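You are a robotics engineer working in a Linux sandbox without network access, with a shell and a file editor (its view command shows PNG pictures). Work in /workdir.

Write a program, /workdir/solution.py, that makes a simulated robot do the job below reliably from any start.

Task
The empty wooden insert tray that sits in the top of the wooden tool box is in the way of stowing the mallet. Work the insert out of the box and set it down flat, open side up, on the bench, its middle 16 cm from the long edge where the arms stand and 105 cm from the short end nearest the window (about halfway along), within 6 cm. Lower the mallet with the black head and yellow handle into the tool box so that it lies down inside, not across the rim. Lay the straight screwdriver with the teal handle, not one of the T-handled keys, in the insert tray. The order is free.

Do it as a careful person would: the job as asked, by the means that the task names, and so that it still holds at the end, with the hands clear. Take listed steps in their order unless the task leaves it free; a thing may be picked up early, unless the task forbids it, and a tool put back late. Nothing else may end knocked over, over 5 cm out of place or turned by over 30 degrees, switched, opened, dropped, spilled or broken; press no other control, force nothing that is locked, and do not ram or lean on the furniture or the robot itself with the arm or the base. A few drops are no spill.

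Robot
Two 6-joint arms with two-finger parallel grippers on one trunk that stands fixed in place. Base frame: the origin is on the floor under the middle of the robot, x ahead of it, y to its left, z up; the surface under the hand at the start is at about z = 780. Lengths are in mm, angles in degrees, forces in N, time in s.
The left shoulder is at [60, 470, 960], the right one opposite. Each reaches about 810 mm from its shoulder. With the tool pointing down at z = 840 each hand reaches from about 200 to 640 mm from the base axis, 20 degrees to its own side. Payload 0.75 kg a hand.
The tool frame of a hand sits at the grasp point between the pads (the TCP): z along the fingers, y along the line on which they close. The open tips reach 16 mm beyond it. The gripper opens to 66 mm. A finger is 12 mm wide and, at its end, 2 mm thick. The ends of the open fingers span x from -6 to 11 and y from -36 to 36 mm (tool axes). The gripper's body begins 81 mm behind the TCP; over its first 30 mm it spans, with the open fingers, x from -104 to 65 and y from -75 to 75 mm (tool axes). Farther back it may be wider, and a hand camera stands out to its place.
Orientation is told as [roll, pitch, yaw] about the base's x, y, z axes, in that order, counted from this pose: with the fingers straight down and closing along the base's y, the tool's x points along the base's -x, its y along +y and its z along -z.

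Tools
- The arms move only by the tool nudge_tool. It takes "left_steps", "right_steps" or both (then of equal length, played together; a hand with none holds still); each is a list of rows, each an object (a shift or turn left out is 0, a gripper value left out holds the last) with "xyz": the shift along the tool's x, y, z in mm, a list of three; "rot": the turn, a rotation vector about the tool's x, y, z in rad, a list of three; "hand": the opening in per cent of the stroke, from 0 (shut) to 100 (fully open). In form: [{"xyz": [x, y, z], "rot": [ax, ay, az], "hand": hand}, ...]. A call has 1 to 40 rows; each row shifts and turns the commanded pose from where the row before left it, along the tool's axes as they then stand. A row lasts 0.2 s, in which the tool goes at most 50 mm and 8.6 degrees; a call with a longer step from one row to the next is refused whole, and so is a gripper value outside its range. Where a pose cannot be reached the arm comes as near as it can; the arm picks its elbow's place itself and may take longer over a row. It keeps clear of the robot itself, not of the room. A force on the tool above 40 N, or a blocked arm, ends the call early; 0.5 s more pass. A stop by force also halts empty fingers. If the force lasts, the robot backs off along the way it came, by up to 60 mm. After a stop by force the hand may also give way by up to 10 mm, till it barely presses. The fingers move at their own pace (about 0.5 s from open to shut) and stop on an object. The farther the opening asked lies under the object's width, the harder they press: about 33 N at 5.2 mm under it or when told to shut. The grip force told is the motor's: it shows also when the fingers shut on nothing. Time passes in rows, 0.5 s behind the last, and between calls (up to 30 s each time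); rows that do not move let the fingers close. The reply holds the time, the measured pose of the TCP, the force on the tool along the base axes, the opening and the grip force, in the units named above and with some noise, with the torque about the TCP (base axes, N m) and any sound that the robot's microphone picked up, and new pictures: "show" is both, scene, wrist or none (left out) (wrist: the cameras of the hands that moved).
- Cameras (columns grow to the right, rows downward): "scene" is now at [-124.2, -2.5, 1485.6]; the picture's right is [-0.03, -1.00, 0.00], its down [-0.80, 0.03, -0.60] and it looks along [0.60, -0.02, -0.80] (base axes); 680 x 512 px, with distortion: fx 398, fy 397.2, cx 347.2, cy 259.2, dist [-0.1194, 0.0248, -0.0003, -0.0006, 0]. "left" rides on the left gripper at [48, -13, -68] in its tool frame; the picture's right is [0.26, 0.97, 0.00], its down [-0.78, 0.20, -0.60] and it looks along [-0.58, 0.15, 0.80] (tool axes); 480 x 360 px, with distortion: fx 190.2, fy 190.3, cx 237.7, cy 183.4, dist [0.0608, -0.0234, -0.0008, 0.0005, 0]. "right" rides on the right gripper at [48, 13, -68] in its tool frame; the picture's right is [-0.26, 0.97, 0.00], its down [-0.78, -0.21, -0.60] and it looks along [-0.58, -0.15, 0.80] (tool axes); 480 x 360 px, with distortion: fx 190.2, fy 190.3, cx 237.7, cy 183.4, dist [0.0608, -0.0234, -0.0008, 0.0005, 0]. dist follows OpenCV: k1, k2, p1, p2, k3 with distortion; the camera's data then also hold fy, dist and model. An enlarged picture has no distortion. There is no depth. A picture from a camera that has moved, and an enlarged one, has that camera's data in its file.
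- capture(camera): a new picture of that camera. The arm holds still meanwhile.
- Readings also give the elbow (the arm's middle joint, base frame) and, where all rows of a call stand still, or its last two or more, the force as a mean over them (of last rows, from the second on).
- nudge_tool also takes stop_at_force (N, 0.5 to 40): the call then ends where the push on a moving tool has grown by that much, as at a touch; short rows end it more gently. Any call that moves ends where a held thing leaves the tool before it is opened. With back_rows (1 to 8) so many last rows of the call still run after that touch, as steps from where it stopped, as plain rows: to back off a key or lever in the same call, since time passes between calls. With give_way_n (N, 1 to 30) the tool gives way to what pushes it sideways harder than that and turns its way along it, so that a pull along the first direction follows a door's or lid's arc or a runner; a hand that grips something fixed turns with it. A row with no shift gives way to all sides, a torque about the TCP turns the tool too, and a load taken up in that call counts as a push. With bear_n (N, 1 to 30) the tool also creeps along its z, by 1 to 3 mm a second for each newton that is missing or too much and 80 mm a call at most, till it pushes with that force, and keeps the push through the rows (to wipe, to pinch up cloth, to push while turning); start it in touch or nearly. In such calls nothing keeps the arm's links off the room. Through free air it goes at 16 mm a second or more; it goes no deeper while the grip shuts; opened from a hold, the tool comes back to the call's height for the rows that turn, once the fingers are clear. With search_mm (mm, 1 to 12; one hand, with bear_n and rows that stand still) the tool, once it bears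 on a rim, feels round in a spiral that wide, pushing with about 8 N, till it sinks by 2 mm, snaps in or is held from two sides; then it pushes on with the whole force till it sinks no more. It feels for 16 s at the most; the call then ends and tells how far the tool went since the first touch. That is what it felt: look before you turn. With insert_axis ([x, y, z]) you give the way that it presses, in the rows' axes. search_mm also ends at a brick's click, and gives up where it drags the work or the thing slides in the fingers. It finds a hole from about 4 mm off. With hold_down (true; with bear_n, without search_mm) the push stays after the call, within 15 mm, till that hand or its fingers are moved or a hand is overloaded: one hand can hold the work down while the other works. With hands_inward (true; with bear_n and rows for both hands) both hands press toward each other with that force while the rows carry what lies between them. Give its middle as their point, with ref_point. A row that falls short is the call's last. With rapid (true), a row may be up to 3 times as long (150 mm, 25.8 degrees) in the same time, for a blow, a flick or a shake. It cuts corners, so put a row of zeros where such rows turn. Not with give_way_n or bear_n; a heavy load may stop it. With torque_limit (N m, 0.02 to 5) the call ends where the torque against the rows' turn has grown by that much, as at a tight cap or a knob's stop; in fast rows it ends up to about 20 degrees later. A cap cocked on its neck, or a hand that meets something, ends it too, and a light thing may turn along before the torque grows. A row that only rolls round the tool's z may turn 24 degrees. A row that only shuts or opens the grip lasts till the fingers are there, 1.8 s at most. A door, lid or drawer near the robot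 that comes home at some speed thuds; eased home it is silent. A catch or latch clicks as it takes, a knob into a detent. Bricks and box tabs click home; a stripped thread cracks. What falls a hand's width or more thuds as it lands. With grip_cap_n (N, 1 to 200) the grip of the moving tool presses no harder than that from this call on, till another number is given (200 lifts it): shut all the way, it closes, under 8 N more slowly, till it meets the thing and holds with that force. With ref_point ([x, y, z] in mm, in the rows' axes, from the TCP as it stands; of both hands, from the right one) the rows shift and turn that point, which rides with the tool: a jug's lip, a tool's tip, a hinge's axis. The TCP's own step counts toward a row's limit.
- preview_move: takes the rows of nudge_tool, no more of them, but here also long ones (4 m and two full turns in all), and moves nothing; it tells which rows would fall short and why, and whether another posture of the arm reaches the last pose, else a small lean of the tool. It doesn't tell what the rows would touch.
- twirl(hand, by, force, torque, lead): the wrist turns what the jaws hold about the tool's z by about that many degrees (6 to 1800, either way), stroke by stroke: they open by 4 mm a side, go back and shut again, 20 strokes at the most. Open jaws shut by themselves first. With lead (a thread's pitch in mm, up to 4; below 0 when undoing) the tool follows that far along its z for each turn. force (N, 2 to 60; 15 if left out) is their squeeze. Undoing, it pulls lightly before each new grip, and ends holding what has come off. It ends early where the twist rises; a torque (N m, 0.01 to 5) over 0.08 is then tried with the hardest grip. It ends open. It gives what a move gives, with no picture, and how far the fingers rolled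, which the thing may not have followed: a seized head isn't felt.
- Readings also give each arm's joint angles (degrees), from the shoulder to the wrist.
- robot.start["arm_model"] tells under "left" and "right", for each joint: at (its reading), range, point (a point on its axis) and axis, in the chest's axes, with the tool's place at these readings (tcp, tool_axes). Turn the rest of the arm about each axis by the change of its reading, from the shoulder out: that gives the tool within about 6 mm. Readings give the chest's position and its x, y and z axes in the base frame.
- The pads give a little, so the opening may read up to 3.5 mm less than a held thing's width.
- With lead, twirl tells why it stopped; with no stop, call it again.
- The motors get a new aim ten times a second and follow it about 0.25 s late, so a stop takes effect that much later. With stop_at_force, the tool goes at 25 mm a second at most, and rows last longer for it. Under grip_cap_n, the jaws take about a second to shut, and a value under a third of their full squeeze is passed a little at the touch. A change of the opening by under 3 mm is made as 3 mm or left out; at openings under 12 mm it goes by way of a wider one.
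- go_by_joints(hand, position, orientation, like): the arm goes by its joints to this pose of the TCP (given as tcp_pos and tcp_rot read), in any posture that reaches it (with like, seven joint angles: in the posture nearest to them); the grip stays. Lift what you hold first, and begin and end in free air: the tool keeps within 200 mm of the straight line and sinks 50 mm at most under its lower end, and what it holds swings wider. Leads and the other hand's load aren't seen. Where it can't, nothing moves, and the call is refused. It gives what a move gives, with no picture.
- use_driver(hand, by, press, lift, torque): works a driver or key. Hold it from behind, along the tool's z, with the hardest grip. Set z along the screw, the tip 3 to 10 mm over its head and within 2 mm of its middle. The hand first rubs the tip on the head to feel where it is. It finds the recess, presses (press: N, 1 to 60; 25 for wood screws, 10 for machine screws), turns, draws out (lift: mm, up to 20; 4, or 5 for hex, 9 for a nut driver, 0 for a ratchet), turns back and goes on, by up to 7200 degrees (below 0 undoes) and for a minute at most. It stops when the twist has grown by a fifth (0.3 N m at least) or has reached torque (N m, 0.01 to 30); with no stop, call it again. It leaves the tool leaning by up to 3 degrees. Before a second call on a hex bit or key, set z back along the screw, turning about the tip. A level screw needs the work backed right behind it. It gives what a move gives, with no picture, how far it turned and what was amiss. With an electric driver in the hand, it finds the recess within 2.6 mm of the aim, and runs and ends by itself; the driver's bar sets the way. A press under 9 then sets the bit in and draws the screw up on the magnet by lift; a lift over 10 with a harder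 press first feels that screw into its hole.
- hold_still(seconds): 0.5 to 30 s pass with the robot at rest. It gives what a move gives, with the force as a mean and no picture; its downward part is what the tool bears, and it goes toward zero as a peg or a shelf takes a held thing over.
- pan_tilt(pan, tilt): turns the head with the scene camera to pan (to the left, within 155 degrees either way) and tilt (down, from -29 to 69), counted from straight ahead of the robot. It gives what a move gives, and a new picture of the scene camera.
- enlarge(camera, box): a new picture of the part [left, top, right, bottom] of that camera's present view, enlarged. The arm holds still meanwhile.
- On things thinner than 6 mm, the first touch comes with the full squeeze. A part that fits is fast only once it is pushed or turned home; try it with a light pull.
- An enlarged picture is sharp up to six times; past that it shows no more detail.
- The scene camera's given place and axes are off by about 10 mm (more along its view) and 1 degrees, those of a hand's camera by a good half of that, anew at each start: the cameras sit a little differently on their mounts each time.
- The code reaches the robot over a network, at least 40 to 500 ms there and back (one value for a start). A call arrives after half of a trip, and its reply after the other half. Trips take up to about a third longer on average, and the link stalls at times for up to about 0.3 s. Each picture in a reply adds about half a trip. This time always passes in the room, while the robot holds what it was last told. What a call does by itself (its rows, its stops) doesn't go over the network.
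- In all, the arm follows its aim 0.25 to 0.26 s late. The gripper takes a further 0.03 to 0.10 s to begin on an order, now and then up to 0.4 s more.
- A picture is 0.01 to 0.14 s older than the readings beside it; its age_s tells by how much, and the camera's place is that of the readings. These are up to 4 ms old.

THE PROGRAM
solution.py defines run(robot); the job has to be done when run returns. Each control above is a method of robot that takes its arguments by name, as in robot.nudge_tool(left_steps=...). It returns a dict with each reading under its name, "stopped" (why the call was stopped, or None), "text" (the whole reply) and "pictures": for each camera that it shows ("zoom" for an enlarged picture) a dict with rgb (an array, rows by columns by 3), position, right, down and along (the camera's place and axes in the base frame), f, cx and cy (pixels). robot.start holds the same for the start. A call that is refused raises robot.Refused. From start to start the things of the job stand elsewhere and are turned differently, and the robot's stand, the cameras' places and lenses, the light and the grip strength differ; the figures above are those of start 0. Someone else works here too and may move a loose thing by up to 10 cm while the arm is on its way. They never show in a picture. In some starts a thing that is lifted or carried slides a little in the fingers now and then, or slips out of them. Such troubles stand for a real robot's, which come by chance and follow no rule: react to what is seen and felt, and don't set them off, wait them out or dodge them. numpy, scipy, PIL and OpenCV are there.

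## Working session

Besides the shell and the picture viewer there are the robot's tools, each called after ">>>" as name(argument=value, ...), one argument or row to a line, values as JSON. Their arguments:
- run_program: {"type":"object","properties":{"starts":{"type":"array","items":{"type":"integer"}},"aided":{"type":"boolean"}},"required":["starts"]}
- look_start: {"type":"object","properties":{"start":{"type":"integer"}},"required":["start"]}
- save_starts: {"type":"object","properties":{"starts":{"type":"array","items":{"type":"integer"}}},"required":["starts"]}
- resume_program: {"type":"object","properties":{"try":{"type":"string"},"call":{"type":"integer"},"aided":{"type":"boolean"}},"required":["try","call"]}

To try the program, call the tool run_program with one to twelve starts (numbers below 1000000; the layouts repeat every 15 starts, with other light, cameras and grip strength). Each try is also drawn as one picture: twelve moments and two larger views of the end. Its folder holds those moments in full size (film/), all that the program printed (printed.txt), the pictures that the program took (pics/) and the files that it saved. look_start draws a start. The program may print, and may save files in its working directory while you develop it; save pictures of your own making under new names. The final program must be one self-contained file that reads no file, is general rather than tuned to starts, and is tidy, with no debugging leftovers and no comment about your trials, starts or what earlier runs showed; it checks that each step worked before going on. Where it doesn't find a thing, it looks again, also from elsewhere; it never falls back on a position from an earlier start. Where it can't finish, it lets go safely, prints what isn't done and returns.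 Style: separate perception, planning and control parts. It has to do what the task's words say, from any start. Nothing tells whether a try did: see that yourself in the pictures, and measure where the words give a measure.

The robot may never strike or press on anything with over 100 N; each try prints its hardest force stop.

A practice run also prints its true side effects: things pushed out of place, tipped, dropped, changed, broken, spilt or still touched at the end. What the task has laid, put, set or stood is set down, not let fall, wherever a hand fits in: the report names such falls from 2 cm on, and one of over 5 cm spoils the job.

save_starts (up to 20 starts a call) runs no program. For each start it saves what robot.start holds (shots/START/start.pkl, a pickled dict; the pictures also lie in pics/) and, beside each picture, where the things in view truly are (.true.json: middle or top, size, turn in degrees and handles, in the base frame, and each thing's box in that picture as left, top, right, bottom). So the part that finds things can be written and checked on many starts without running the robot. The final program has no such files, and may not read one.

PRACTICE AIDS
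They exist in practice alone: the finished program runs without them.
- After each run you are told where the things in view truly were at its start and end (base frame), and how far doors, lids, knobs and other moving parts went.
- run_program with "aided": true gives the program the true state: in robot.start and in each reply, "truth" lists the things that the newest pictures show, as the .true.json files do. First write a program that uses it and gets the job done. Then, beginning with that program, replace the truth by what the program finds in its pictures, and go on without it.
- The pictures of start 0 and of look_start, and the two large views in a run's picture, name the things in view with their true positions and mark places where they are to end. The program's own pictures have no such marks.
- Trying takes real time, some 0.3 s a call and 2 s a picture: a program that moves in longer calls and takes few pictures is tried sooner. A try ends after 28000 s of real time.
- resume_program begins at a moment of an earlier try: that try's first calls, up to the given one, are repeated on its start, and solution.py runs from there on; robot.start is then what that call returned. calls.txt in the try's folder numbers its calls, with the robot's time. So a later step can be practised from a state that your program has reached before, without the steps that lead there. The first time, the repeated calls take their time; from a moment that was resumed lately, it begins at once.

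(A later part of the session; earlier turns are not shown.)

>>> run_program(
  starts=[241,242,244,247,249,252],
  aided=true,
)

```text
start 241: the program ran to its end; ended at 435 s after 199 calls; force stops 0; side effects: none; picture: runs/033_start241/film.png
truly, at the start (base frame, mm): tool tray middle [390.0, 69.0, 942.0], turned -90.0 degrees; stone workbench top [850.0, 340.0, 780.0], turned -90.0 degrees; rubber mallet middle [711.0, -275.0, 809.0], turned -140.0 degrees; wooden tool box middle [397.0, -20.0, 869.0], turned -90.0 degrees; teal screwdriver middle [588.0, 289.0, 789.0], turned 91.0 degrees; tool tray top [390.0, 69.0, 934.0], turned -90.0 degrees; adjustable spanner middle [309.0, -85.0, 798.0], turned -89.0 degrees; long T-handle hex key middle [374.0, 50.0, 795.0], turned -96.0 degrees; 13 mm spanner middle [444.0, 34.0, 794.0], turned -78.0 degrees; long red screwdriver middle [485.0, -78.0, 800.0], turned -91.0 degrees
truly, at the end (base frame, mm): tool tray middle [342.0, 349.0, 794.0], turned -90.0 degrees; stone workbench top [850.0, 340.0, 780.0], turned -90.0 degrees; rubber mallet middle [392.0, -17.0, 826.0], turned -89.0 degrees; wooden tool box middle [397.0, -20.0, 869.0], turned -90.0 degrees; teal screwdriver middle [342.0, 346.0, 794.0], turned 134.0 degrees; tool tray top [342.0, 349.0, 786.0], turned -90.0 degrees; primer bulb middle [445.0, 787.0, 873.0], slid to -0.0 (shut 0.0, open 6.0); clutch rotor middle [475.0, 725.0, 840.0], turned to -0.0 degrees (shut 0.0, open 360.0); stripped engine middle [501.0, 747.0, 844.0], turned -90.0 degrees; choke lever middle [487.0, 821.0, 893.0], turned to 0.0 degrees (shut 0.0, open 60.0); spark plug middle [558.0, -559.0, 791.0], turned -78.0 degrees
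truly, parts that move: primer bulb slides from 0 (shut) to 6 (open) mm: -0 at the start, -0 to -0 on the way, -0 at the end; clutch rotor turns from 0 (shut) to 360 (open) degrees: -0 at the start, -0 to -0 on the way, -0 at the end; choke lever turns from 0 (shut) to 60 (open) degrees: 0 at the start, 0 to 0 on the way, 0 at the end; clutch drum turns from 0 (shut) to 360 (open) degrees: 0 at the start, 0 to 0 on the way, 0 at the end; clutch rotor turns from 0 (shut) to 360 (open) degrees: -0 at the start, -0 to -0 on the way, -0 at the end; clutch rotor turns from 0 (shut) to 360 (open) degrees: 0 at the start, 0 to 0 on the way, 0 at the end
DROP at share 0.34 aside -3.6: [148.9, 284.6, 56.0] [-0.4, 3.3, 115.1]
Trying again: the screwdriver has slipped out.
Not done: practice ended early.

start 242: the program ran to its end; ended at 614 s after 282 calls; force stops 0; side effects: none; picture: runs/033_start242/film.png
truly, at the start (base frame, mm): tool tray middle [390.0, 119.0, 942.0], turned -90.0 degrees; stone workbench top [850.0, 390.0, 780.0], turned -90.0 degrees; rubber mallet middle [598.0, -301.0, 809.0], turned -2.0 degrees; wooden tool box middle [397.0, 30.0, 869.0], turned -90.0 degrees; teal screwdriver middle [647.0, 315.0, 789.0], turned 168.0 degrees; tool tray top [390.0, 119.0, 934.0], turned -90.0 degrees; adjustable spanner middle [309.0, -35.0, 798.0], turned -89.0 degrees; long T-handle hex key middle [374.0, 100.0, 795.0], turned -96.0 degrees; 13 mm spanner middle [444.0, 84.0, 794.0], turned -78.0 degrees; long red screwdriver middle [485.0, -28.0, 800.0], turned -91.0 degrees
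truly, at the end (base frame, mm): tool tray middle [398.0, 381.0, 794.0], turned -90.0 degrees; stone workbench top [850.0, 390.0, 780.0], turned -90.0 degrees; rubber mallet middle [395.0, 30.0, 826.0], turned -89.0 degrees; wooden tool box middle [397.0, 30.0, 869.0], turned -90.0 degrees; teal screwdriver middle [395.0, 381.0, 794.0], turned 137.0 degrees; tool tray top [398.0, 381.0, 786.0], turned -90.0 degrees; clutch rotor middle [475.0, 775.0, 840.0], turned to -0.0 degrees (shut 0.0, open 360.0); spark plug middle [558.0, -509.0, 791.0], turned -78.0 degrees
truly, parts that move: clutch rotor turns from 0 (shut) to 360 (open) degrees: -0 at the start, -0 to -0 on the way, -0 at the end; primer bulb slides from 0 (shut) to 6 (open) mm: -0 at the start, -0 to -0 on the way, -0 at the end; clutch drum turns from 0 (shut) to 360 (open) degrees: 0 at the start, 0 to 0 on the way, 0 at the end; clutch rotor turns from 0 (shut) to 360 (open) degrees: -0 at the start, -0 to -0 on the way, -0 at the end; clutch rotor turns from 0 (shut) to 360 (open) degrees: 0 at the start, 0 to 0 on the way, 0 at the end
Trying again: the tray has slipped out.
Trying again: the mallet could not be carried to its place in this grip.
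Trying again: the mallet could not be carried to its place in this grip.
Trying again: the screwdriver has slipped out.
DROP at share 0.36 aside 8.1: [222.5, 339.5, 56.5] [-0.8, -1.3, -177.4]
Trying again: the screwdriver has slipped out.
Not done: practice ended early.

start 244: the program ran to its end; ended at 352 s after 199 calls; force stops 0; side effects: none; picture: runs/033_start244/film.png
truly, at the start (base frame, mm): tool tray middle [440.0, 119.0, 942.0], turned -90.0 degrees; stone workbench top [900.0, 390.0, 780.0], turned -90.0 degrees; rubber mallet middle [675.0, -311.0, 809.0], turned 168.0 degrees; wooden tool box middle [447.0, 30.0, 869.0], turned -90.0 degrees; teal screwdriver middle [652.0, 361.0, 789.0], turned 90.0 degrees; tool tray top [440.0, 119.0, 934.0], turned -90.0 degrees; 13 mm spanner middle [494.0, 84.0, 794.0], turned -78.0 degrees; adjustable spanner middle [359.0, -35.0, 798.0], turned -89.0 degrees
truly, at the end (base frame, mm): tool tray middle [395.0, 393.0, 794.0], turned -90.0 degrees; stone workbench top [900.0, 390.0, 780.0], turned -90.0 degrees; rubber mallet middle [444.0, 29.0, 826.0], turned -87.0 degrees; wooden tool box middle [447.0, 30.0, 869.0], turned -90.0 degrees; teal screwdriver middle [400.0, 391.0, 794.0], turned 135.0 degrees; tool tray top [395.0, 393.0, 786.0], turned -90.0 degrees
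truly, parts that move: clutch drum turns from 0 (shut) to 360 (open) degrees: 0 at the start, 0 to 0 on the way, 0 at the end; clutch rotor turns from 0 (shut) to 360 (open) degrees: 0 at the start, 0 to 0 on the way, -0 at the end; clutch rotor turns from 0 (shut) to 360 (open) degrees: -0 at the start, -0 to -0 on the way, -0 at the end; primer bulb slides from 0 (shut) to 6 (open) mm: -0 at the start, -0 to -0 on the way, -0 at the end; choke lever turns from 0 (shut) to 60 (open) degrees: 0 at the start, 0 to 0 on the way, 0 at the end; clutch rotor turns from 0 (shut) to 360 (open) degrees: 0 at the start, 0 to 0 on the way, 0 at the end
DROP at share 0.41 aside 5.2: [124.4, 297.2, 56.0] [0.8, -0.7, 72.3]
Trying again: the screwdriver has slipped out.
Not done: practice ended early.

start 247: the program ran to its end; ended at 326 s after 164 calls; force stops 0; side effects: none; picture: runs/033_start247/film.png
truly, at the start (base frame, mm): tool tray middle [440.0, 69.0, 942.0], turned -90.0 degrees; stone workbench top [900.0, 340.0, 780.0], turned -90.0 degrees; rubber mallet middle [570.0, -310.0, 809.0], turned -177.0 degrees; wooden tool box middle [447.0, -20.0, 869.0], turned -90.0 degrees; teal screwdriver middle [636.0, 349.0, 789.0], turned 68.0 degrees; tool tray top [440.0, 69.0, 934.0], turned -90.0 degrees; adjustable spanner middle [359.0, -85.0, 798.0], turned -89.0 degrees; 13 mm spanner middle [494.0, 34.0, 794.0], turned -78.0 degrees; long red screwdriver middle [535.0, -78.0, 800.0], turned -91.0 degrees
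truly, at the end (base frame, mm): tool tray middle [392.0, 344.0, 794.0], turned -1.0 degrees; stone workbench top [900.0, 340.0, 780.0], turned -90.0 degrees; rubber mallet middle [448.0, -21.0, 826.0], turned -86.0 degrees; wooden tool box middle [447.0, -20.0, 869.0], turned -90.0 degrees; teal screwdriver middle [392.0, 343.0, 794.0], turned 133.0 degrees; tool tray top [392.0, 344.0, 786.0], turned -1.0 degrees; primer bulb middle [495.0, 788.0, 873.0], slid to -0.0 (shut 0.0, open 6.0); clutch rotor middle [525.0, 725.0, 840.0], turned to -0.0 degrees (shut 0.0, open 360.0); stripped engine middle [551.0, 747.0, 844.0], turned -90.0 degrees
truly, parts that move: primer bulb slides from 0 (shut) to 6 (open) mm: -0 at the start, -0 to -0 on the way, -0 at the end; clutch rotor turns from 0 (shut) to 360 (open) degrees: -0 at the start, -0 to -0 on the way, -0 at the end; clutch drum turns from 0 (shut) to 360 (open) degrees: 0 at the start, 0 to 0 on the way, 0 at the end
DROP at share 0.34 aside 10.2: [137.7, 330.2, 59.0] [1.1, -4.8, 66.5]
Trying again: the screwdriver has slipped out.
Not done: practice ended early.

start 249: the program ran to its end; ended at 260 s after 153 calls; force stops 0; side effects: none; picture: runs/033_start249/film.png
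truly, at the start (base frame, mm): tool tray middle [390.0, 69.0, 942.0], turned -90.0 degrees; stone workbench top [850.0, 340.0, 780.0], turned -90.0 degrees; rubber mallet middle [618.0, -320.0, 809.0], turned -170.0 degrees; wooden tool box middle [397.0, -20.0, 869.0], turned -90.0 degrees; teal screwdriver middle [681.0, 241.0, 789.0], turned -148.0 degrees; tool tray top [390.0, 69.0, 934.0], turned -90.0 degrees; adjustable spanner middle [309.0, -85.0, 798.0], turned -89.0 degrees; 13 mm spanner middle [444.0, 34.0, 794.0], turned -78.0 degrees; long red screwdriver middle [485.0, -78.0, 800.0], turned -91.0 degrees
truly, at the end (base frame, mm): tool tray middle [399.0, 332.0, 794.0], turned -89.0 degrees; stone workbench top [850.0, 340.0, 780.0], turned -90.0 degrees; rubber mallet middle [390.0, -21.0, 826.0], turned -88.0 degrees; wooden tool box middle [397.0, -20.0, 869.0], turned -90.0 degrees; teal screwdriver middle [403.0, 334.0, 794.0], turned -142.0 degrees; tool tray top [399.0, 332.0, 786.0], turned -89.0 degrees; clutch rotor middle [475.0, 725.0, 840.0], turned to -0.0 degrees (shut 0.0, open 360.0); primer bulb middle [445.0, 788.0, 873.0], slid to -0.0 (shut 0.0, open 6.0); stripped engine middle [501.0, 747.0, 844.0], turned -90.0 degrees; choke lever middle [487.0, 821.0, 893.0], turned to 0.0 degrees (shut 0.0, open 60.0); spark plug middle [558.0, -558.0, 791.0], turned -78.0 degrees
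truly, parts that move: clutch rotor turns from 0 (shut) to 360 (open) degrees: -0 at the start, -0 to -0 on the way, -0 at the end; primer bulb slides from 0 (shut) to 6 (open) mm: -0 at the start, -0 to -0 on the way, -0 at the end; choke lever turns from 0 (shut) to 60 (open) degrees: 0 at the start, 0 to 0 on the way, 0 at the end; clutch drum turns from 0 (shut) to 360 (open) degrees: 0 at the start, 0 to 0 on the way, 0 at the end; clutch rotor turns from 0 (shut) to 360 (open) degrees: -0 at the start, -0 to -0 on the way, -0 at the end; clutch rotor turns from 0 (shut) to 360 (open) degrees: 0 at the start, 0 to 0 on the way, 0 at the end
DROP at share 0.56 aside 6.0: [181.6, 321.6, 62.3] [0.0, 0.4, -162.6]
Trying again: the screwdriver has slipped out.
Not done: practice ended early.

start 252: the program ran to its end; ended at 267 s after 146 calls; force stops 0; side effects: none; picture: runs/033_start252/film.png
truly, at the start (base frame, mm): tool tray middle [328.0, 42.0, 942.0], turned -92.0 degrees; stone workbench top [800.0, 290.0, 780.0], turned -90.0 degrees; rubber mallet middle [680.0, -351.0, 809.0], turned 178.0 degrees; wooden tool box middle [332.0, -47.0, 869.0], turned -92.0 degrees; teal screwdriver middle [586.0, 202.0, 789.0], turned -127.0 degrees; tool tray top [328.0, 42.0, 934.0], turned -92.0 degrees; adjustable spanner middle [242.0, -109.0, 798.0], turned -91.0 degrees; long red screwdriver middle [417.0, -108.0, 800.0], turned -93.0 degrees; 13 mm spanner middle [381.0, 5.0, 794.0], turned -80.0 degrees
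truly, at the end (base frame, mm): tool tray middle [341.0, 279.0, 794.0], turned -90.0 degrees; stone workbench top [800.0, 290.0, 780.0], turned -90.0 degrees; rubber mallet middle [324.0, -45.0, 826.0], turned -90.0 degrees; wooden tool box middle [332.0, -47.0, 869.0], turned -92.0 degrees; teal screwdriver middle [341.0, 278.0, 795.0], turned -166.0 degrees; tool tray top [341.0, 279.0, 786.0], turned -90.0 degrees; primer bulb middle [395.0, 738.0, 873.0], slid to -0.0 (shut 0.0, open 6.0); clutch rotor middle [425.0, 675.0, 840.0], turned to -0.0 degrees (shut 0.0, open 360.0); stripped engine middle [451.0, 697.0, 844.0], turned -90.0 degrees; choke lever middle [437.0, 771.0, 893.0], turned to 0.0 degrees (shut 0.0, open 60.0); spark plug middle [508.0, -608.0, 791.0], turned -78.0 degrees; short T-spanner middle [544.0, 510.0, 786.0], turned 18.0 degrees; spark plug middle [547.0, -618.0, 790.0], turned -107.0 degrees
truly, parts that move: primer bulb slides from 0 (shut) to 6 (open) mm: -0 at the start, -0 to -0 on the way, -0 at the end; clutch rotor turns from 0 (shut) to 360 (open) degrees: -0 at the start, -0 to -0 on the way, -0 at the end; choke lever turns from 0 (shut) to 60 (open) degrees: 0 at the start, 0 to 0 on the way, 0 at the end; clutch drum turns from 0 (shut) to 360 (open) degrees: 0 at the start, 0 to 0 on the way, 0 at the end; clutch rotor turns from 0 (shut) to 360 (open) degrees: -0 at the start, -0 to -0 on the way, -0 at the end; clutch rotor turns from 0 (shut) to 360 (open) degrees: 0 at the start, 0 to 0 on the way, 0 at the end
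Trying again: the mallet has moved.
DROP at share 0.40 aside 5.6: [193.0, 323.7, 56.9] [-0.8, 0.6, -137.5]
Trying again: the screwdriver has slipped out.
Not done: practice ended early.
```

```bash
cd /workdir && ls && wc -l src/* && cat dev/build_drop.sh && cat dev/drop.py && cat dev/build.sh
```

```text
backup
dev
pics
runs
shots
solution.py
src
start0
view
    19 src/00_head.py
   188 src/10_geometry.py
   141 src/20_things.py
   118 src/25_robot_shape.py
   248 src/30_camera.py
   187 src/32_cases.py
   226 src/34_tools.py
   244 src/36_observer.py
   168 src/50_kinematics.py
   377 src/60_grasps.py
   145 src/70_control.py
   398 src/80_job.py
  2459 total
# usage: build_drop.sh name lo hi aside onlylook
cd /workdir; (cat src/*.py dev/debug.py; echo "DROP_NAME, DROP_RANGE, DROP_ASIDE, DROP_ONLY_LOOK = '$1', ($2, $3), $4, $5"; cat dev/drop.py) > solution.py; python -c "import solution"


# ---- development only: lets go of the load on purpose, to practise the recovery
import os
_rng = np.random.default_rng(int.from_bytes(os.urandom(4), 'little'))
_DROPPED = []
_travel = Job.travel
def _drop_travel(self, arm, goal, load=None, within=None):
    if not load or load.name != DROP_NAME or _DROPPED:
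        return _travel(self, arm, goal, load, within)
    _DROPPED.append(1)
    route = self.planners[arm.side].route(arm.tool, goal, arm.opening, load.name, load.held)
    poses = Track(route, 5.0, 2.0).poses()
    share = _rng.uniform(*DROP_RANGE) if DROP_RANGE[0] >= 0 else _rng.uniform(*((0.33, 0.39) if (arm.tool @ load.held).p[1] < 0 and abs((arm.tool @ load.held).yaw) < 90 else (0.72, 0.84)))
    aside = _rng.normal(0, DROP_ASIDE)
    poses = poses[1:max(2, int(share * len(poses)))]
    poses = [p.shifted((aside * (i + 1) / len(poses), 0, 0)) for i, p in enumerate(poses)]
    arm.steer(poses[3::4] + poses[-1:], Arm.CAREFUL)
    print(f"DROP at share {share:.2f} aside {aside:.1f}: {self.scene.poses['box'].inverse() @ arm.tool @ load.held}")
    arm.set_jaws(arm.opening + 9)
    arm.move([arm.tool.shifted(25 * UP)])
    arm.set_jaws(0)
    self.check_grip(arm, load)
Job.travel = _drop_travel
class _Enough(Exception): pass
_stock = Job.take_stock
def _drop_stock(self, doubted=()):
    if _DROPPED and DROP_ONLY_LOOK:
        self.park()
        v = self.head_view(*HEAD_VIEWS[0]); self.observer.locate('tray', [v])
        for side, y, yaw in (('left', 150, 150), ('right', -100, -150)):
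            arm = self.arms[side]; arm.set_jaws(STROKE)
            box = self.scene.poses['box']
            with contextlib.suppress(Setback):
                self.travel(arm, leaning_tool(box.apply((-40, y, 300)), yaw, 20))
                self.observer.locate('tray', self.glance(arm))
            self.park()
        raise _Enough()
    _stock(self, doubted)
    if _DROPPED and DROP_NAME not in self.undone(): raise _Enough()
Job.take_stock = _drop_stock
_work = Job.work
def _drop_work(self):
    _DROPPED.clear()
    try: return _work(self)
    except _Enough: return ['practice ended early']
Job.work = _drop_work
cd /workdir; if [ "$1" = final ]; then cat src/*.py > solution.py; else cat src/*.py dev/debug.py > solution.py; fi; python -c "import solution"
```

```bash
cd /workdir && cat src/80_job.py
```

```text
# ----------------------------------------------------------------------------
# The job
# ----------------------------------------------------------------------------

HEAD_VIEWS = ((0, 50), (-25, 50), (25, 50))
GRIP_WIDTHS = {"tray": (2.5, 11.0), "mallet": (9.0, 29.0), "screwdriver": (11.0, 22.0)}
ZOOM_RADII = {"mallet": 210.0, "screwdriver": 135.0}
MAY_REST_HIGH = {"tray": 12.0, "mallet": 30.0, "screwdriver": 20.0}
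FAIR_PRICE = 0.55
EASED_LIFT = 4.0
MAX_ROUNDS, MAX_SETBACKS, MAX_SLIDES, MAX_VIEWS, MAX_DOUBTS = 30, 6, 4, 6, 2


@dataclass
class Load:
    """What a hand holds, and its pose in the tool frame."""
    name: str
    held: Pose


class Slipped(Setback):
    """A held thing has left the fingers."""


class Job:
    def __init__(self, robot):
        self.link, self.scene = Link(robot), Scene()
        self.start = robot.start
        models = {side: ArmModel(robot.start, side) for side in SIDES}
        self.observer = Observer(models, self.scene)
        self.planners = {side: Planner(model, self.scene) for side, model in models.items()}
        self.arms = {side: Arm(self.link, model) for side, model in models.items()}
        self.last_seen = {}
        self.setbacks = dict.fromkeys(SHAPES, 0)
        self.slides = dict.fromkeys(SHAPES, 0)

    # Looking

    def head_view(self, pan, tilt):
        return self.observer.view(self.link.call("pan_tilt", pan=pan, tilt=tilt), "scene")

    def enlarge(self, view, point, radius):
        """An enlarged view of what lies around a point in the head's latest view."""
        half = view.size / 2 / np.clip(view.size[1] * view.pose.local(point)[2] / (2 * radius * view.focal[1]), 1, 5)
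        middle = np.clip(view.project(point), half, view.size - half)
        reply = self.link.call("enlarge", camera="scene", box=np.r_[middle - half, middle + half].round().astype(int).tolist())
        return self.observer.enlarged(view, reply["pictures"]["zoom"])

    def glance(self, arm, held=()):
        """Views from the head and from an arm's hand, with the box's pose and that hand's error checked by them."""
        reply = arm.pause(show="both")
        head = self.observer.view(reply, "scene")
        if self.observer.locate("box", [head], held):
            self.observer.calibrate_hand(arm.side, reply, held=held)
        return [head, self.observer.view(reply, arm.side)]

    def look_at(self, arm, name):
        """Finds a thing near a hand. A tool is placed by that hand's camera alone, whose errors the hand shares."""
        views = self.glance(arm)
        return self.observer.locate(name, views) if name == "tray" else self.observer.locate_by_hand(name, arm.side, self.link.reply)

    def survey(self):
        """Calibrates the cameras and finds the bench and the box."""
        for side, arm in self.arms.items():
            arm.move([self.parking(arm)], Arm.BRISK)
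            replies = []
            for opening in (STROKE / 2, STROKE):
                arm.set_jaws(opening)
                replies.append(arm.pause(show="wrist"))
            self.observer.calibrate_mount(side, replies)
        if not any(self.observer.calibrate(self.link.call("pan_tilt", pan=pan, tilt=tilt), self.start) for pan, tilt in HEAD_VIEWS):
            raise Setback("the tool box is nowhere to be seen")
        views = [self.observer.view(self.link.reply, "scene")]
        for pan in (-35, 35):
            views.append(self.head_view(pan, 44))
            self.scene.bench = find_bench(views, self.scene.poses["box"], self.scene.blocks())
            if self.scene.bench:
                return
        raise Setback("the bench's edges are nowhere to be seen")

    def find_from_head(self, name, view):
        """Looks for a thing in the head's latest view, and for a tool in enlarged parts of it, the likeliest first."""
        if name not in ZOOM_RADII:
            return self.observer.locate(name, [view])
        points = self.observer.suspects(name, view)[:4]
        if name in self.scene.poses:
            known = (self.scene.poses[name] @ FINDERS[name].middle).p
            if not view.shows(known[None], self.scene.blocks(name))[0]:
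                return True
            points = [known] + [point for point in points if np.linalg.norm(point - known) > 30]
        return any(self.observer.locate(name, [self.enlarge(view, point, ZOOM_RADII[name])]) for point in points)

    def search(self, name, head):
        """Looks for a thing with the hands' cameras, first where it was last and where the head's view does not reach."""
        chances = Chances(self.scene, name, head, [arm.model.shoulder for arm in self.arms.values()])
        if name in self.last_seen:
            chances.hint(self.last_seen[name], 55.0, 200.0)
        view = head
        for _ in range(MAX_VIEWS):
            for rank, point in enumerate(self.observer.suspects(name, view)[:2] if name in FINDERS else []):
                chances.hint(point, 35.0, 80.0 / (1 + rank))
            options = [(*planner.viewpoint(self.observer.view(self.start, side), chances.points, chances.weights), side)
                       for side, planner in self.planners.items()]
            tool, _, side = max(options, key=lambda option: option[1])
            if tool is None:
                break
            arm = self.arms[side]
            self.park(but=arm)
            arm.set_jaws(STROKE)
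            self.travel(arm, tool)
            if self.look_at(arm, name):
                return True
            view = self.observer.view(self.link.reply, side)
            chances.rule_out(view)
        return False

    def forget(self, name):
        if name in self.scene.poses:
            self.last_seen[name] = self.scene.poses.pop(name).p

    def take_stock(self, doubted=()):
        """Brings all poses up to date, with the arms out of the way; doubted things are looked for from near."""
        self.park()
        view = self.head_view(*HEAD_VIEWS[0])
        missing = [name for name in SHAPES if name in doubted or not self.find_from_head(name, view)]
        for name in missing:
            if name == "box" or (name == "mallet" and self.scene.lies_in("mallet", "box") and name not in doubted):
                continue
            if name in self.scene.poses:
                self.last_seen[name] = self.scene.poses[name].p
            if not self.search(name, view):
                self.forget(name)

    # Moving

    @staticmethod
    def parking(arm):
        return leaning_tool(arm.model.shoulder + (240, 50 * np.sign(arm.model.shoulder[1]), 190), 180)

    def park(self, but=None):
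        for arm in self.arms.values():
            if arm is not but and arm.tool.gap(self.parking(arm))[0] > 50:
                self.travel(arm, self.parking(arm))

    def travel(self, arm, goal, load=None, within=None):
        route = self.planners[arm.side].route(arm.tool, goal, arm.opening, *((load.name, load.held) if load else ()))
        if route is None:
            raise Setback(f"the {arm.side} arm has no clear way")
        arm.move(route[1:], Arm.CAREFUL if load else Arm.BRISK, within)

    # Taking

    def choose(self, errand, most=np.inf):
        """The arm and the grip that serve best, or None if none does for that price."""
        options = [(*planner.best_pick(errand), side) for side, planner in self.planners.items()]
        pick, price, side = min(options, key=lambda option: option[1])
        return (self.arms[side], pick) if price < most else None

    def approach(self, arm, errand, pick, most=np.inf):
        """Brings the hand before a thing and follows it until it is seen to lie where the grip expects it."""
        name = errand.name
        self.park(but=arm)
        arm.set_jaws(STROKE)
        for _ in range(4):
            self.travel(arm, pick.ready, within=8.0)
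            before = self.scene.poses[name]
            if not self.look_at(arm, name):
                self.forget(name)
                raise Setback(f"the {name} is not where it was")
            distance, angle = before.gap(self.scene.poses[name])
            if distance < 20 and angle < 8:
                return replace(pick, tool=self.scene.poses[name] @ before.inverse() @ pick.tool)
            pick, price = self.planners[arm.side].best_pick(errand, near=arm.tool)
            if price >= most:
                break
        raise Setback(f"the {name} has moved")

    @staticmethod
    def grips(arm, name):
        least, most = GRIP_WIDTHS[name]
        return least < arm.opening < most

    def grasp(self, arm, name, pick):
        arm.set_jaws(pick.opening)
        arm.move([backed(pick.tool, 36.0)], within=3.5)
        if arm.feel(pick.tool) < 10:
            if pick.firm:
                arm.touch_down()
                arm.model.correct(self.link.reply, arm.tool.shifted((pick.tool.p[2] - arm.tool.p[2]) * UP))
            arm.set_jaws(0)
            if self.grips(arm, name) or pick.thin:
                return Load(name, pick.held)
            arm.set_jaws(pick.opening)
        arm.move([pick.ready])
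        raise Setback(f"the fingers missed the {name}")

    # Carrying and setting down

    def check_grip(self, arm, load):
        self.scene.move(load.name, arm.tool @ load.held)
        if not self.grips(arm, load.name):
            raise Slipped(f"the {load.name} has slipped out")

    def check_hold(self, arm, load):
        """Looks at how the hand holds its load and at where that is to go."""
        self.check_grip(arm, load)
        blocks = placed(SHAPES[load.name], arm.tool @ load.held)
        views = self.glance(arm, [block.grown(4) for block in blocks])
        self.check_grip(arm, load)
        if load.name == "tray":
            load.held = self.observer.held_tray(views, arm.tool, load.held)
            return
        if load.name == "screwdriver":
            self.observer.locate("tray", views, blocks)
        middle = (arm.tool @ load.held @ FINDERS[load.name].middle).p
        views[0] = self.enlarge(views[0], middle, ZOOM_RADII[load.name])
        load.held, tool = self.observer.held_tool(load.name, views, arm.tool, load.held)
        if load.name == "mallet":
            arm.model.correct(self.link.reply, tool)

    def release(self, arm, name, away):
        arm.set_jaws(GRIP_WIDTHS[name][1] + 16)
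        arm.move([away])

    def set_down(self, arm, load, place):
        """Lowers a load from above its place and lets go if it has come to rest there; tells whether it has."""
        above, rest = place.above @ load.held.inverse(), place.rest @ load.held.inverse()
        arm.move([above], within=4.0)
        close = rest.toward(above, 45.0 / rest.gap(above)[0])
        clear = close.gap(above)[0] < 30 or arm.feel(close) < 20
        if clear and close.gap(above)[0] > 30:
            arm.move([close], within=5.0)
        rests = clear and arm.feel(rest, 7.0) < MAY_REST_HIGH[load.name]
        self.check_grip(arm, load)
        if rests:
            self.scene.move(load.name, place.rest)
            self.scene.fallen.pop(load.name, None)
            self.release(arm, load.name, above)
        else:
            arm.move([above])
        return rests

    def loosened(self, load, taken):
        """Whether the mallet has swung or slid in the fingers so far that it is better taken anew."""
        distance, angle = load.held.inverse().gap(taken.inverse())
        return load.name == "mallet" and self.setbacks["mallet"] < 2 and (distance > 14 or angle > 14)

    def deliver(self, arm, errand, load, way):
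        """Lifts a load along the way, carries it over one of its places and sets it down there."""
        taken, lifted = load.held, False
        for _ in range(6):
            try:
                if not lifted:
                    arm.move(way, within=14.0)
                self.check_hold(arm, load)
                if not lifted and self.loosened(load, taken):
                    break
                lifted = True
                place, _ = self.planners[arm.side].best_place(errand, load.held, arm.tool, per_mm=0.001)
                if place is None:
                    break
                above = place.above @ load.held.inverse()
                distance, angle = arm.tool.gap(above)
                if distance > 25 or angle > 12:
                    self.travel(arm, above, load, within=14.0)
                elif self.set_down(arm, load, place):
                    return
            except Slipped:
                raise
            except Setback as setback:
                self.check_grip(arm, load)
                print(f"Going on with the {load.name}: {setback}.")
        raise Setback(f"the {load.name} could not be carried to its place in this grip")

    def put_back(self, arm, load, lifted):
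        """Frees a hand that could not deliver its load: sets that down under where it was lifted to, or else where it is."""
        with contextlib.suppress(Setback):
            if self.grips(arm, load.name) and arm.tool.gap(lifted)[0] > 25:
                self.travel(arm, lifted, load, within=8.0)
        if self.grips(arm, load.name):
            arm.feel(arm.tool.shifted((BENCH_Z + 10 - arm.tool.p[2]) * UP))
        self.scene.fallen[load.name] = arm.tool @ load.held
        self.forget(load.name)
        rise = BENCH_Z + BOX_HEIGHT + 50 - arm.tool.p[2] if self.scene.holds("box", arm.tool.p, 40) else 60.0
        self.release(arm, load.name, arm.tool.shifted(max(rise, 0) * UP))

    def transfer(self, errand, most=np.inf):
        """Takes a thing to one of its places; tells whether there was a plan for that."""
        choice = self.choose(errand, most)
        if choice is None:
            return False
        arm = choice[0]
        pick = self.approach(arm, errand, choice[1], most + 0.15)
        way = [motion @ pick.tool for motion in errand.motions(self.scene)]
        load = self.grasp(arm, errand.name, pick)
        try:
            self.deliver(arm, errand, load, way)
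        except Setback:
            self.put_back(arm, load, way[-1])
            raise
        self.look_at(arm, errand.name)
        return True

    def slide(self, errand):
        """Draws a thing over what it rests on; tells whether there was a need and a plan for that."""
        name = errand.name
        choice = self.slides[name] < MAX_SLIDES and np.linalg.norm(errand.motions(self.scene)[-1].p) > 20 and self.choose(errand)
        if not choice:
            return False
        arm = choice[0]
        pick = self.approach(arm, errand, choice[1])
        self.grasp(arm, name, pick)
        self.slides[name] += 1
        start = arm.tool
        if name != "tray":
            arm.steer([start.shifted(EASED_LIFT * UP)], Arm.FEELING)
        arm.feel(errand.motions(self.scene)[-1] @ start.shifted(2 * UP))
        self.scene.move(name, self.scene.poses[name].shifted((arm.tool.p - start.p) * [1, 1, 0]))
        self.release(arm, name, backed(arm.tool, pick.distance))
        return True

    # Deciding

    def undone(self):
        """What is still to do, by the thing that it concerns and in the order in which to do it."""
        scene = self.scene
        checks = (("tray", scene.tray_placed, "the insert tray is not in its place on the bench"),
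                  ("mallet", scene.lies_in("mallet", "box"), "the mallet does not lie in the tool box"),
                  ("screwdriver", scene.lies_in("screwdriver", "tray"), "the screwdriver does not lie in the tray"))
        return {name: f"the {name} fell into its place and has not been set down there" if done else fault
                for name, done, fault in checks if not done or name in scene.fallen}

    def move_tray(self):
        """A tray that has fallen under the ledges cannot be lifted past them."""
        if self.scene.tray_at_box and self.scene.poses["tray"].p[2] < BENCH_Z + LEDGE_TOP - 40:
            return False
        return (self.scene.tray_seated and self.slide(SLIDE_TRAY)) or self.transfer(PLACE_TRAY)

    def move_mallet(self):
        """Where no grip serves well for both lifting the mallet and stowing it, it is first drawn nearer."""
        if "tray" not in self.scene.poses or self.scene.tray_at_box:
            return False
        head = self.scene.poses["mallet"].p
        on_bench = not self.scene.holds("box", head) and head[2] < BENCH_Z + 2 * HEAD_HALF
        if on_bench and np.linalg.norm(mallet_slide(self.scene)) > 25:
            if self.transfer(STOW_MALLET, FAIR_PRICE) or self.slide(DRAW_MALLET):
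                return True
        return self.transfer(STOW_MALLET)

    def move_screwdriver(self):
        """Where the screwdriver cannot be taken, the tray is drawn away from it, or it is drawn to a better spot."""
        if "tray" not in self.scene.poses or self.scene.poses["tray"].tilt > 5:
            return False
        if self.transfer(LAY_DRIVER):
            return True
        if self.scene.tray_at_box or self.scene.holds("tray", self.scene.poses["screwdriver"].p):
            return False
        if crowding(self.scene.poses["screwdriver"], placed(TRAY_BLOCKS, self.scene.poses["tray"])) > 15:
            if self.slide(DRAW_TRAY_ASIDE):
                self.take_stock()
                return "screwdriver" not in self.scene.poses or self.move_screwdriver()
        return self.slide(DRAW_DRIVER)

    def attend_to(self, name):
        """Tries the next step for a thing; tells whether there was one to try."""
        if name not in self.scene.poses or self.setbacks[name] >= MAX_SETBACKS:
            return False
        try:
            return {"tray": self.move_tray, "mallet": self.move_mallet, "screwdriver": self.move_screwdriver}[name]()
        except Setback as setback:
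            print(f"Trying again: {setback}.")
            self.setbacks[name] += 1
            return True

    def work(self):
        """Does the job step by step, looking anew after each; returns what is left undone."""
        doubted, doubts = (), 0
        for _ in range(MAX_ROUNDS):
            try:
                if self.scene.bench is None:
                    self.survey()
                self.take_stock(doubted)
                left = tuple(self.undone())
                doubted = () if any(self.attend_to(name) for name in left) else left
                doubts += bool(doubted)
                if not left or doubts > MAX_DOUBTS:
                    break
            except Setback as setback:
                print(f"Trying again: {setback}.")
        with contextlib.suppress(Setback):
            self.park()
        return list(self.undone().values()) if self.scene.bench else ["the bench or the tool box was not found, so nothing was moved"]


def run(robot):
    left = Job(robot).work()
    print("Not done: " + "; ".join(left) + "." if left else "Done.")
```

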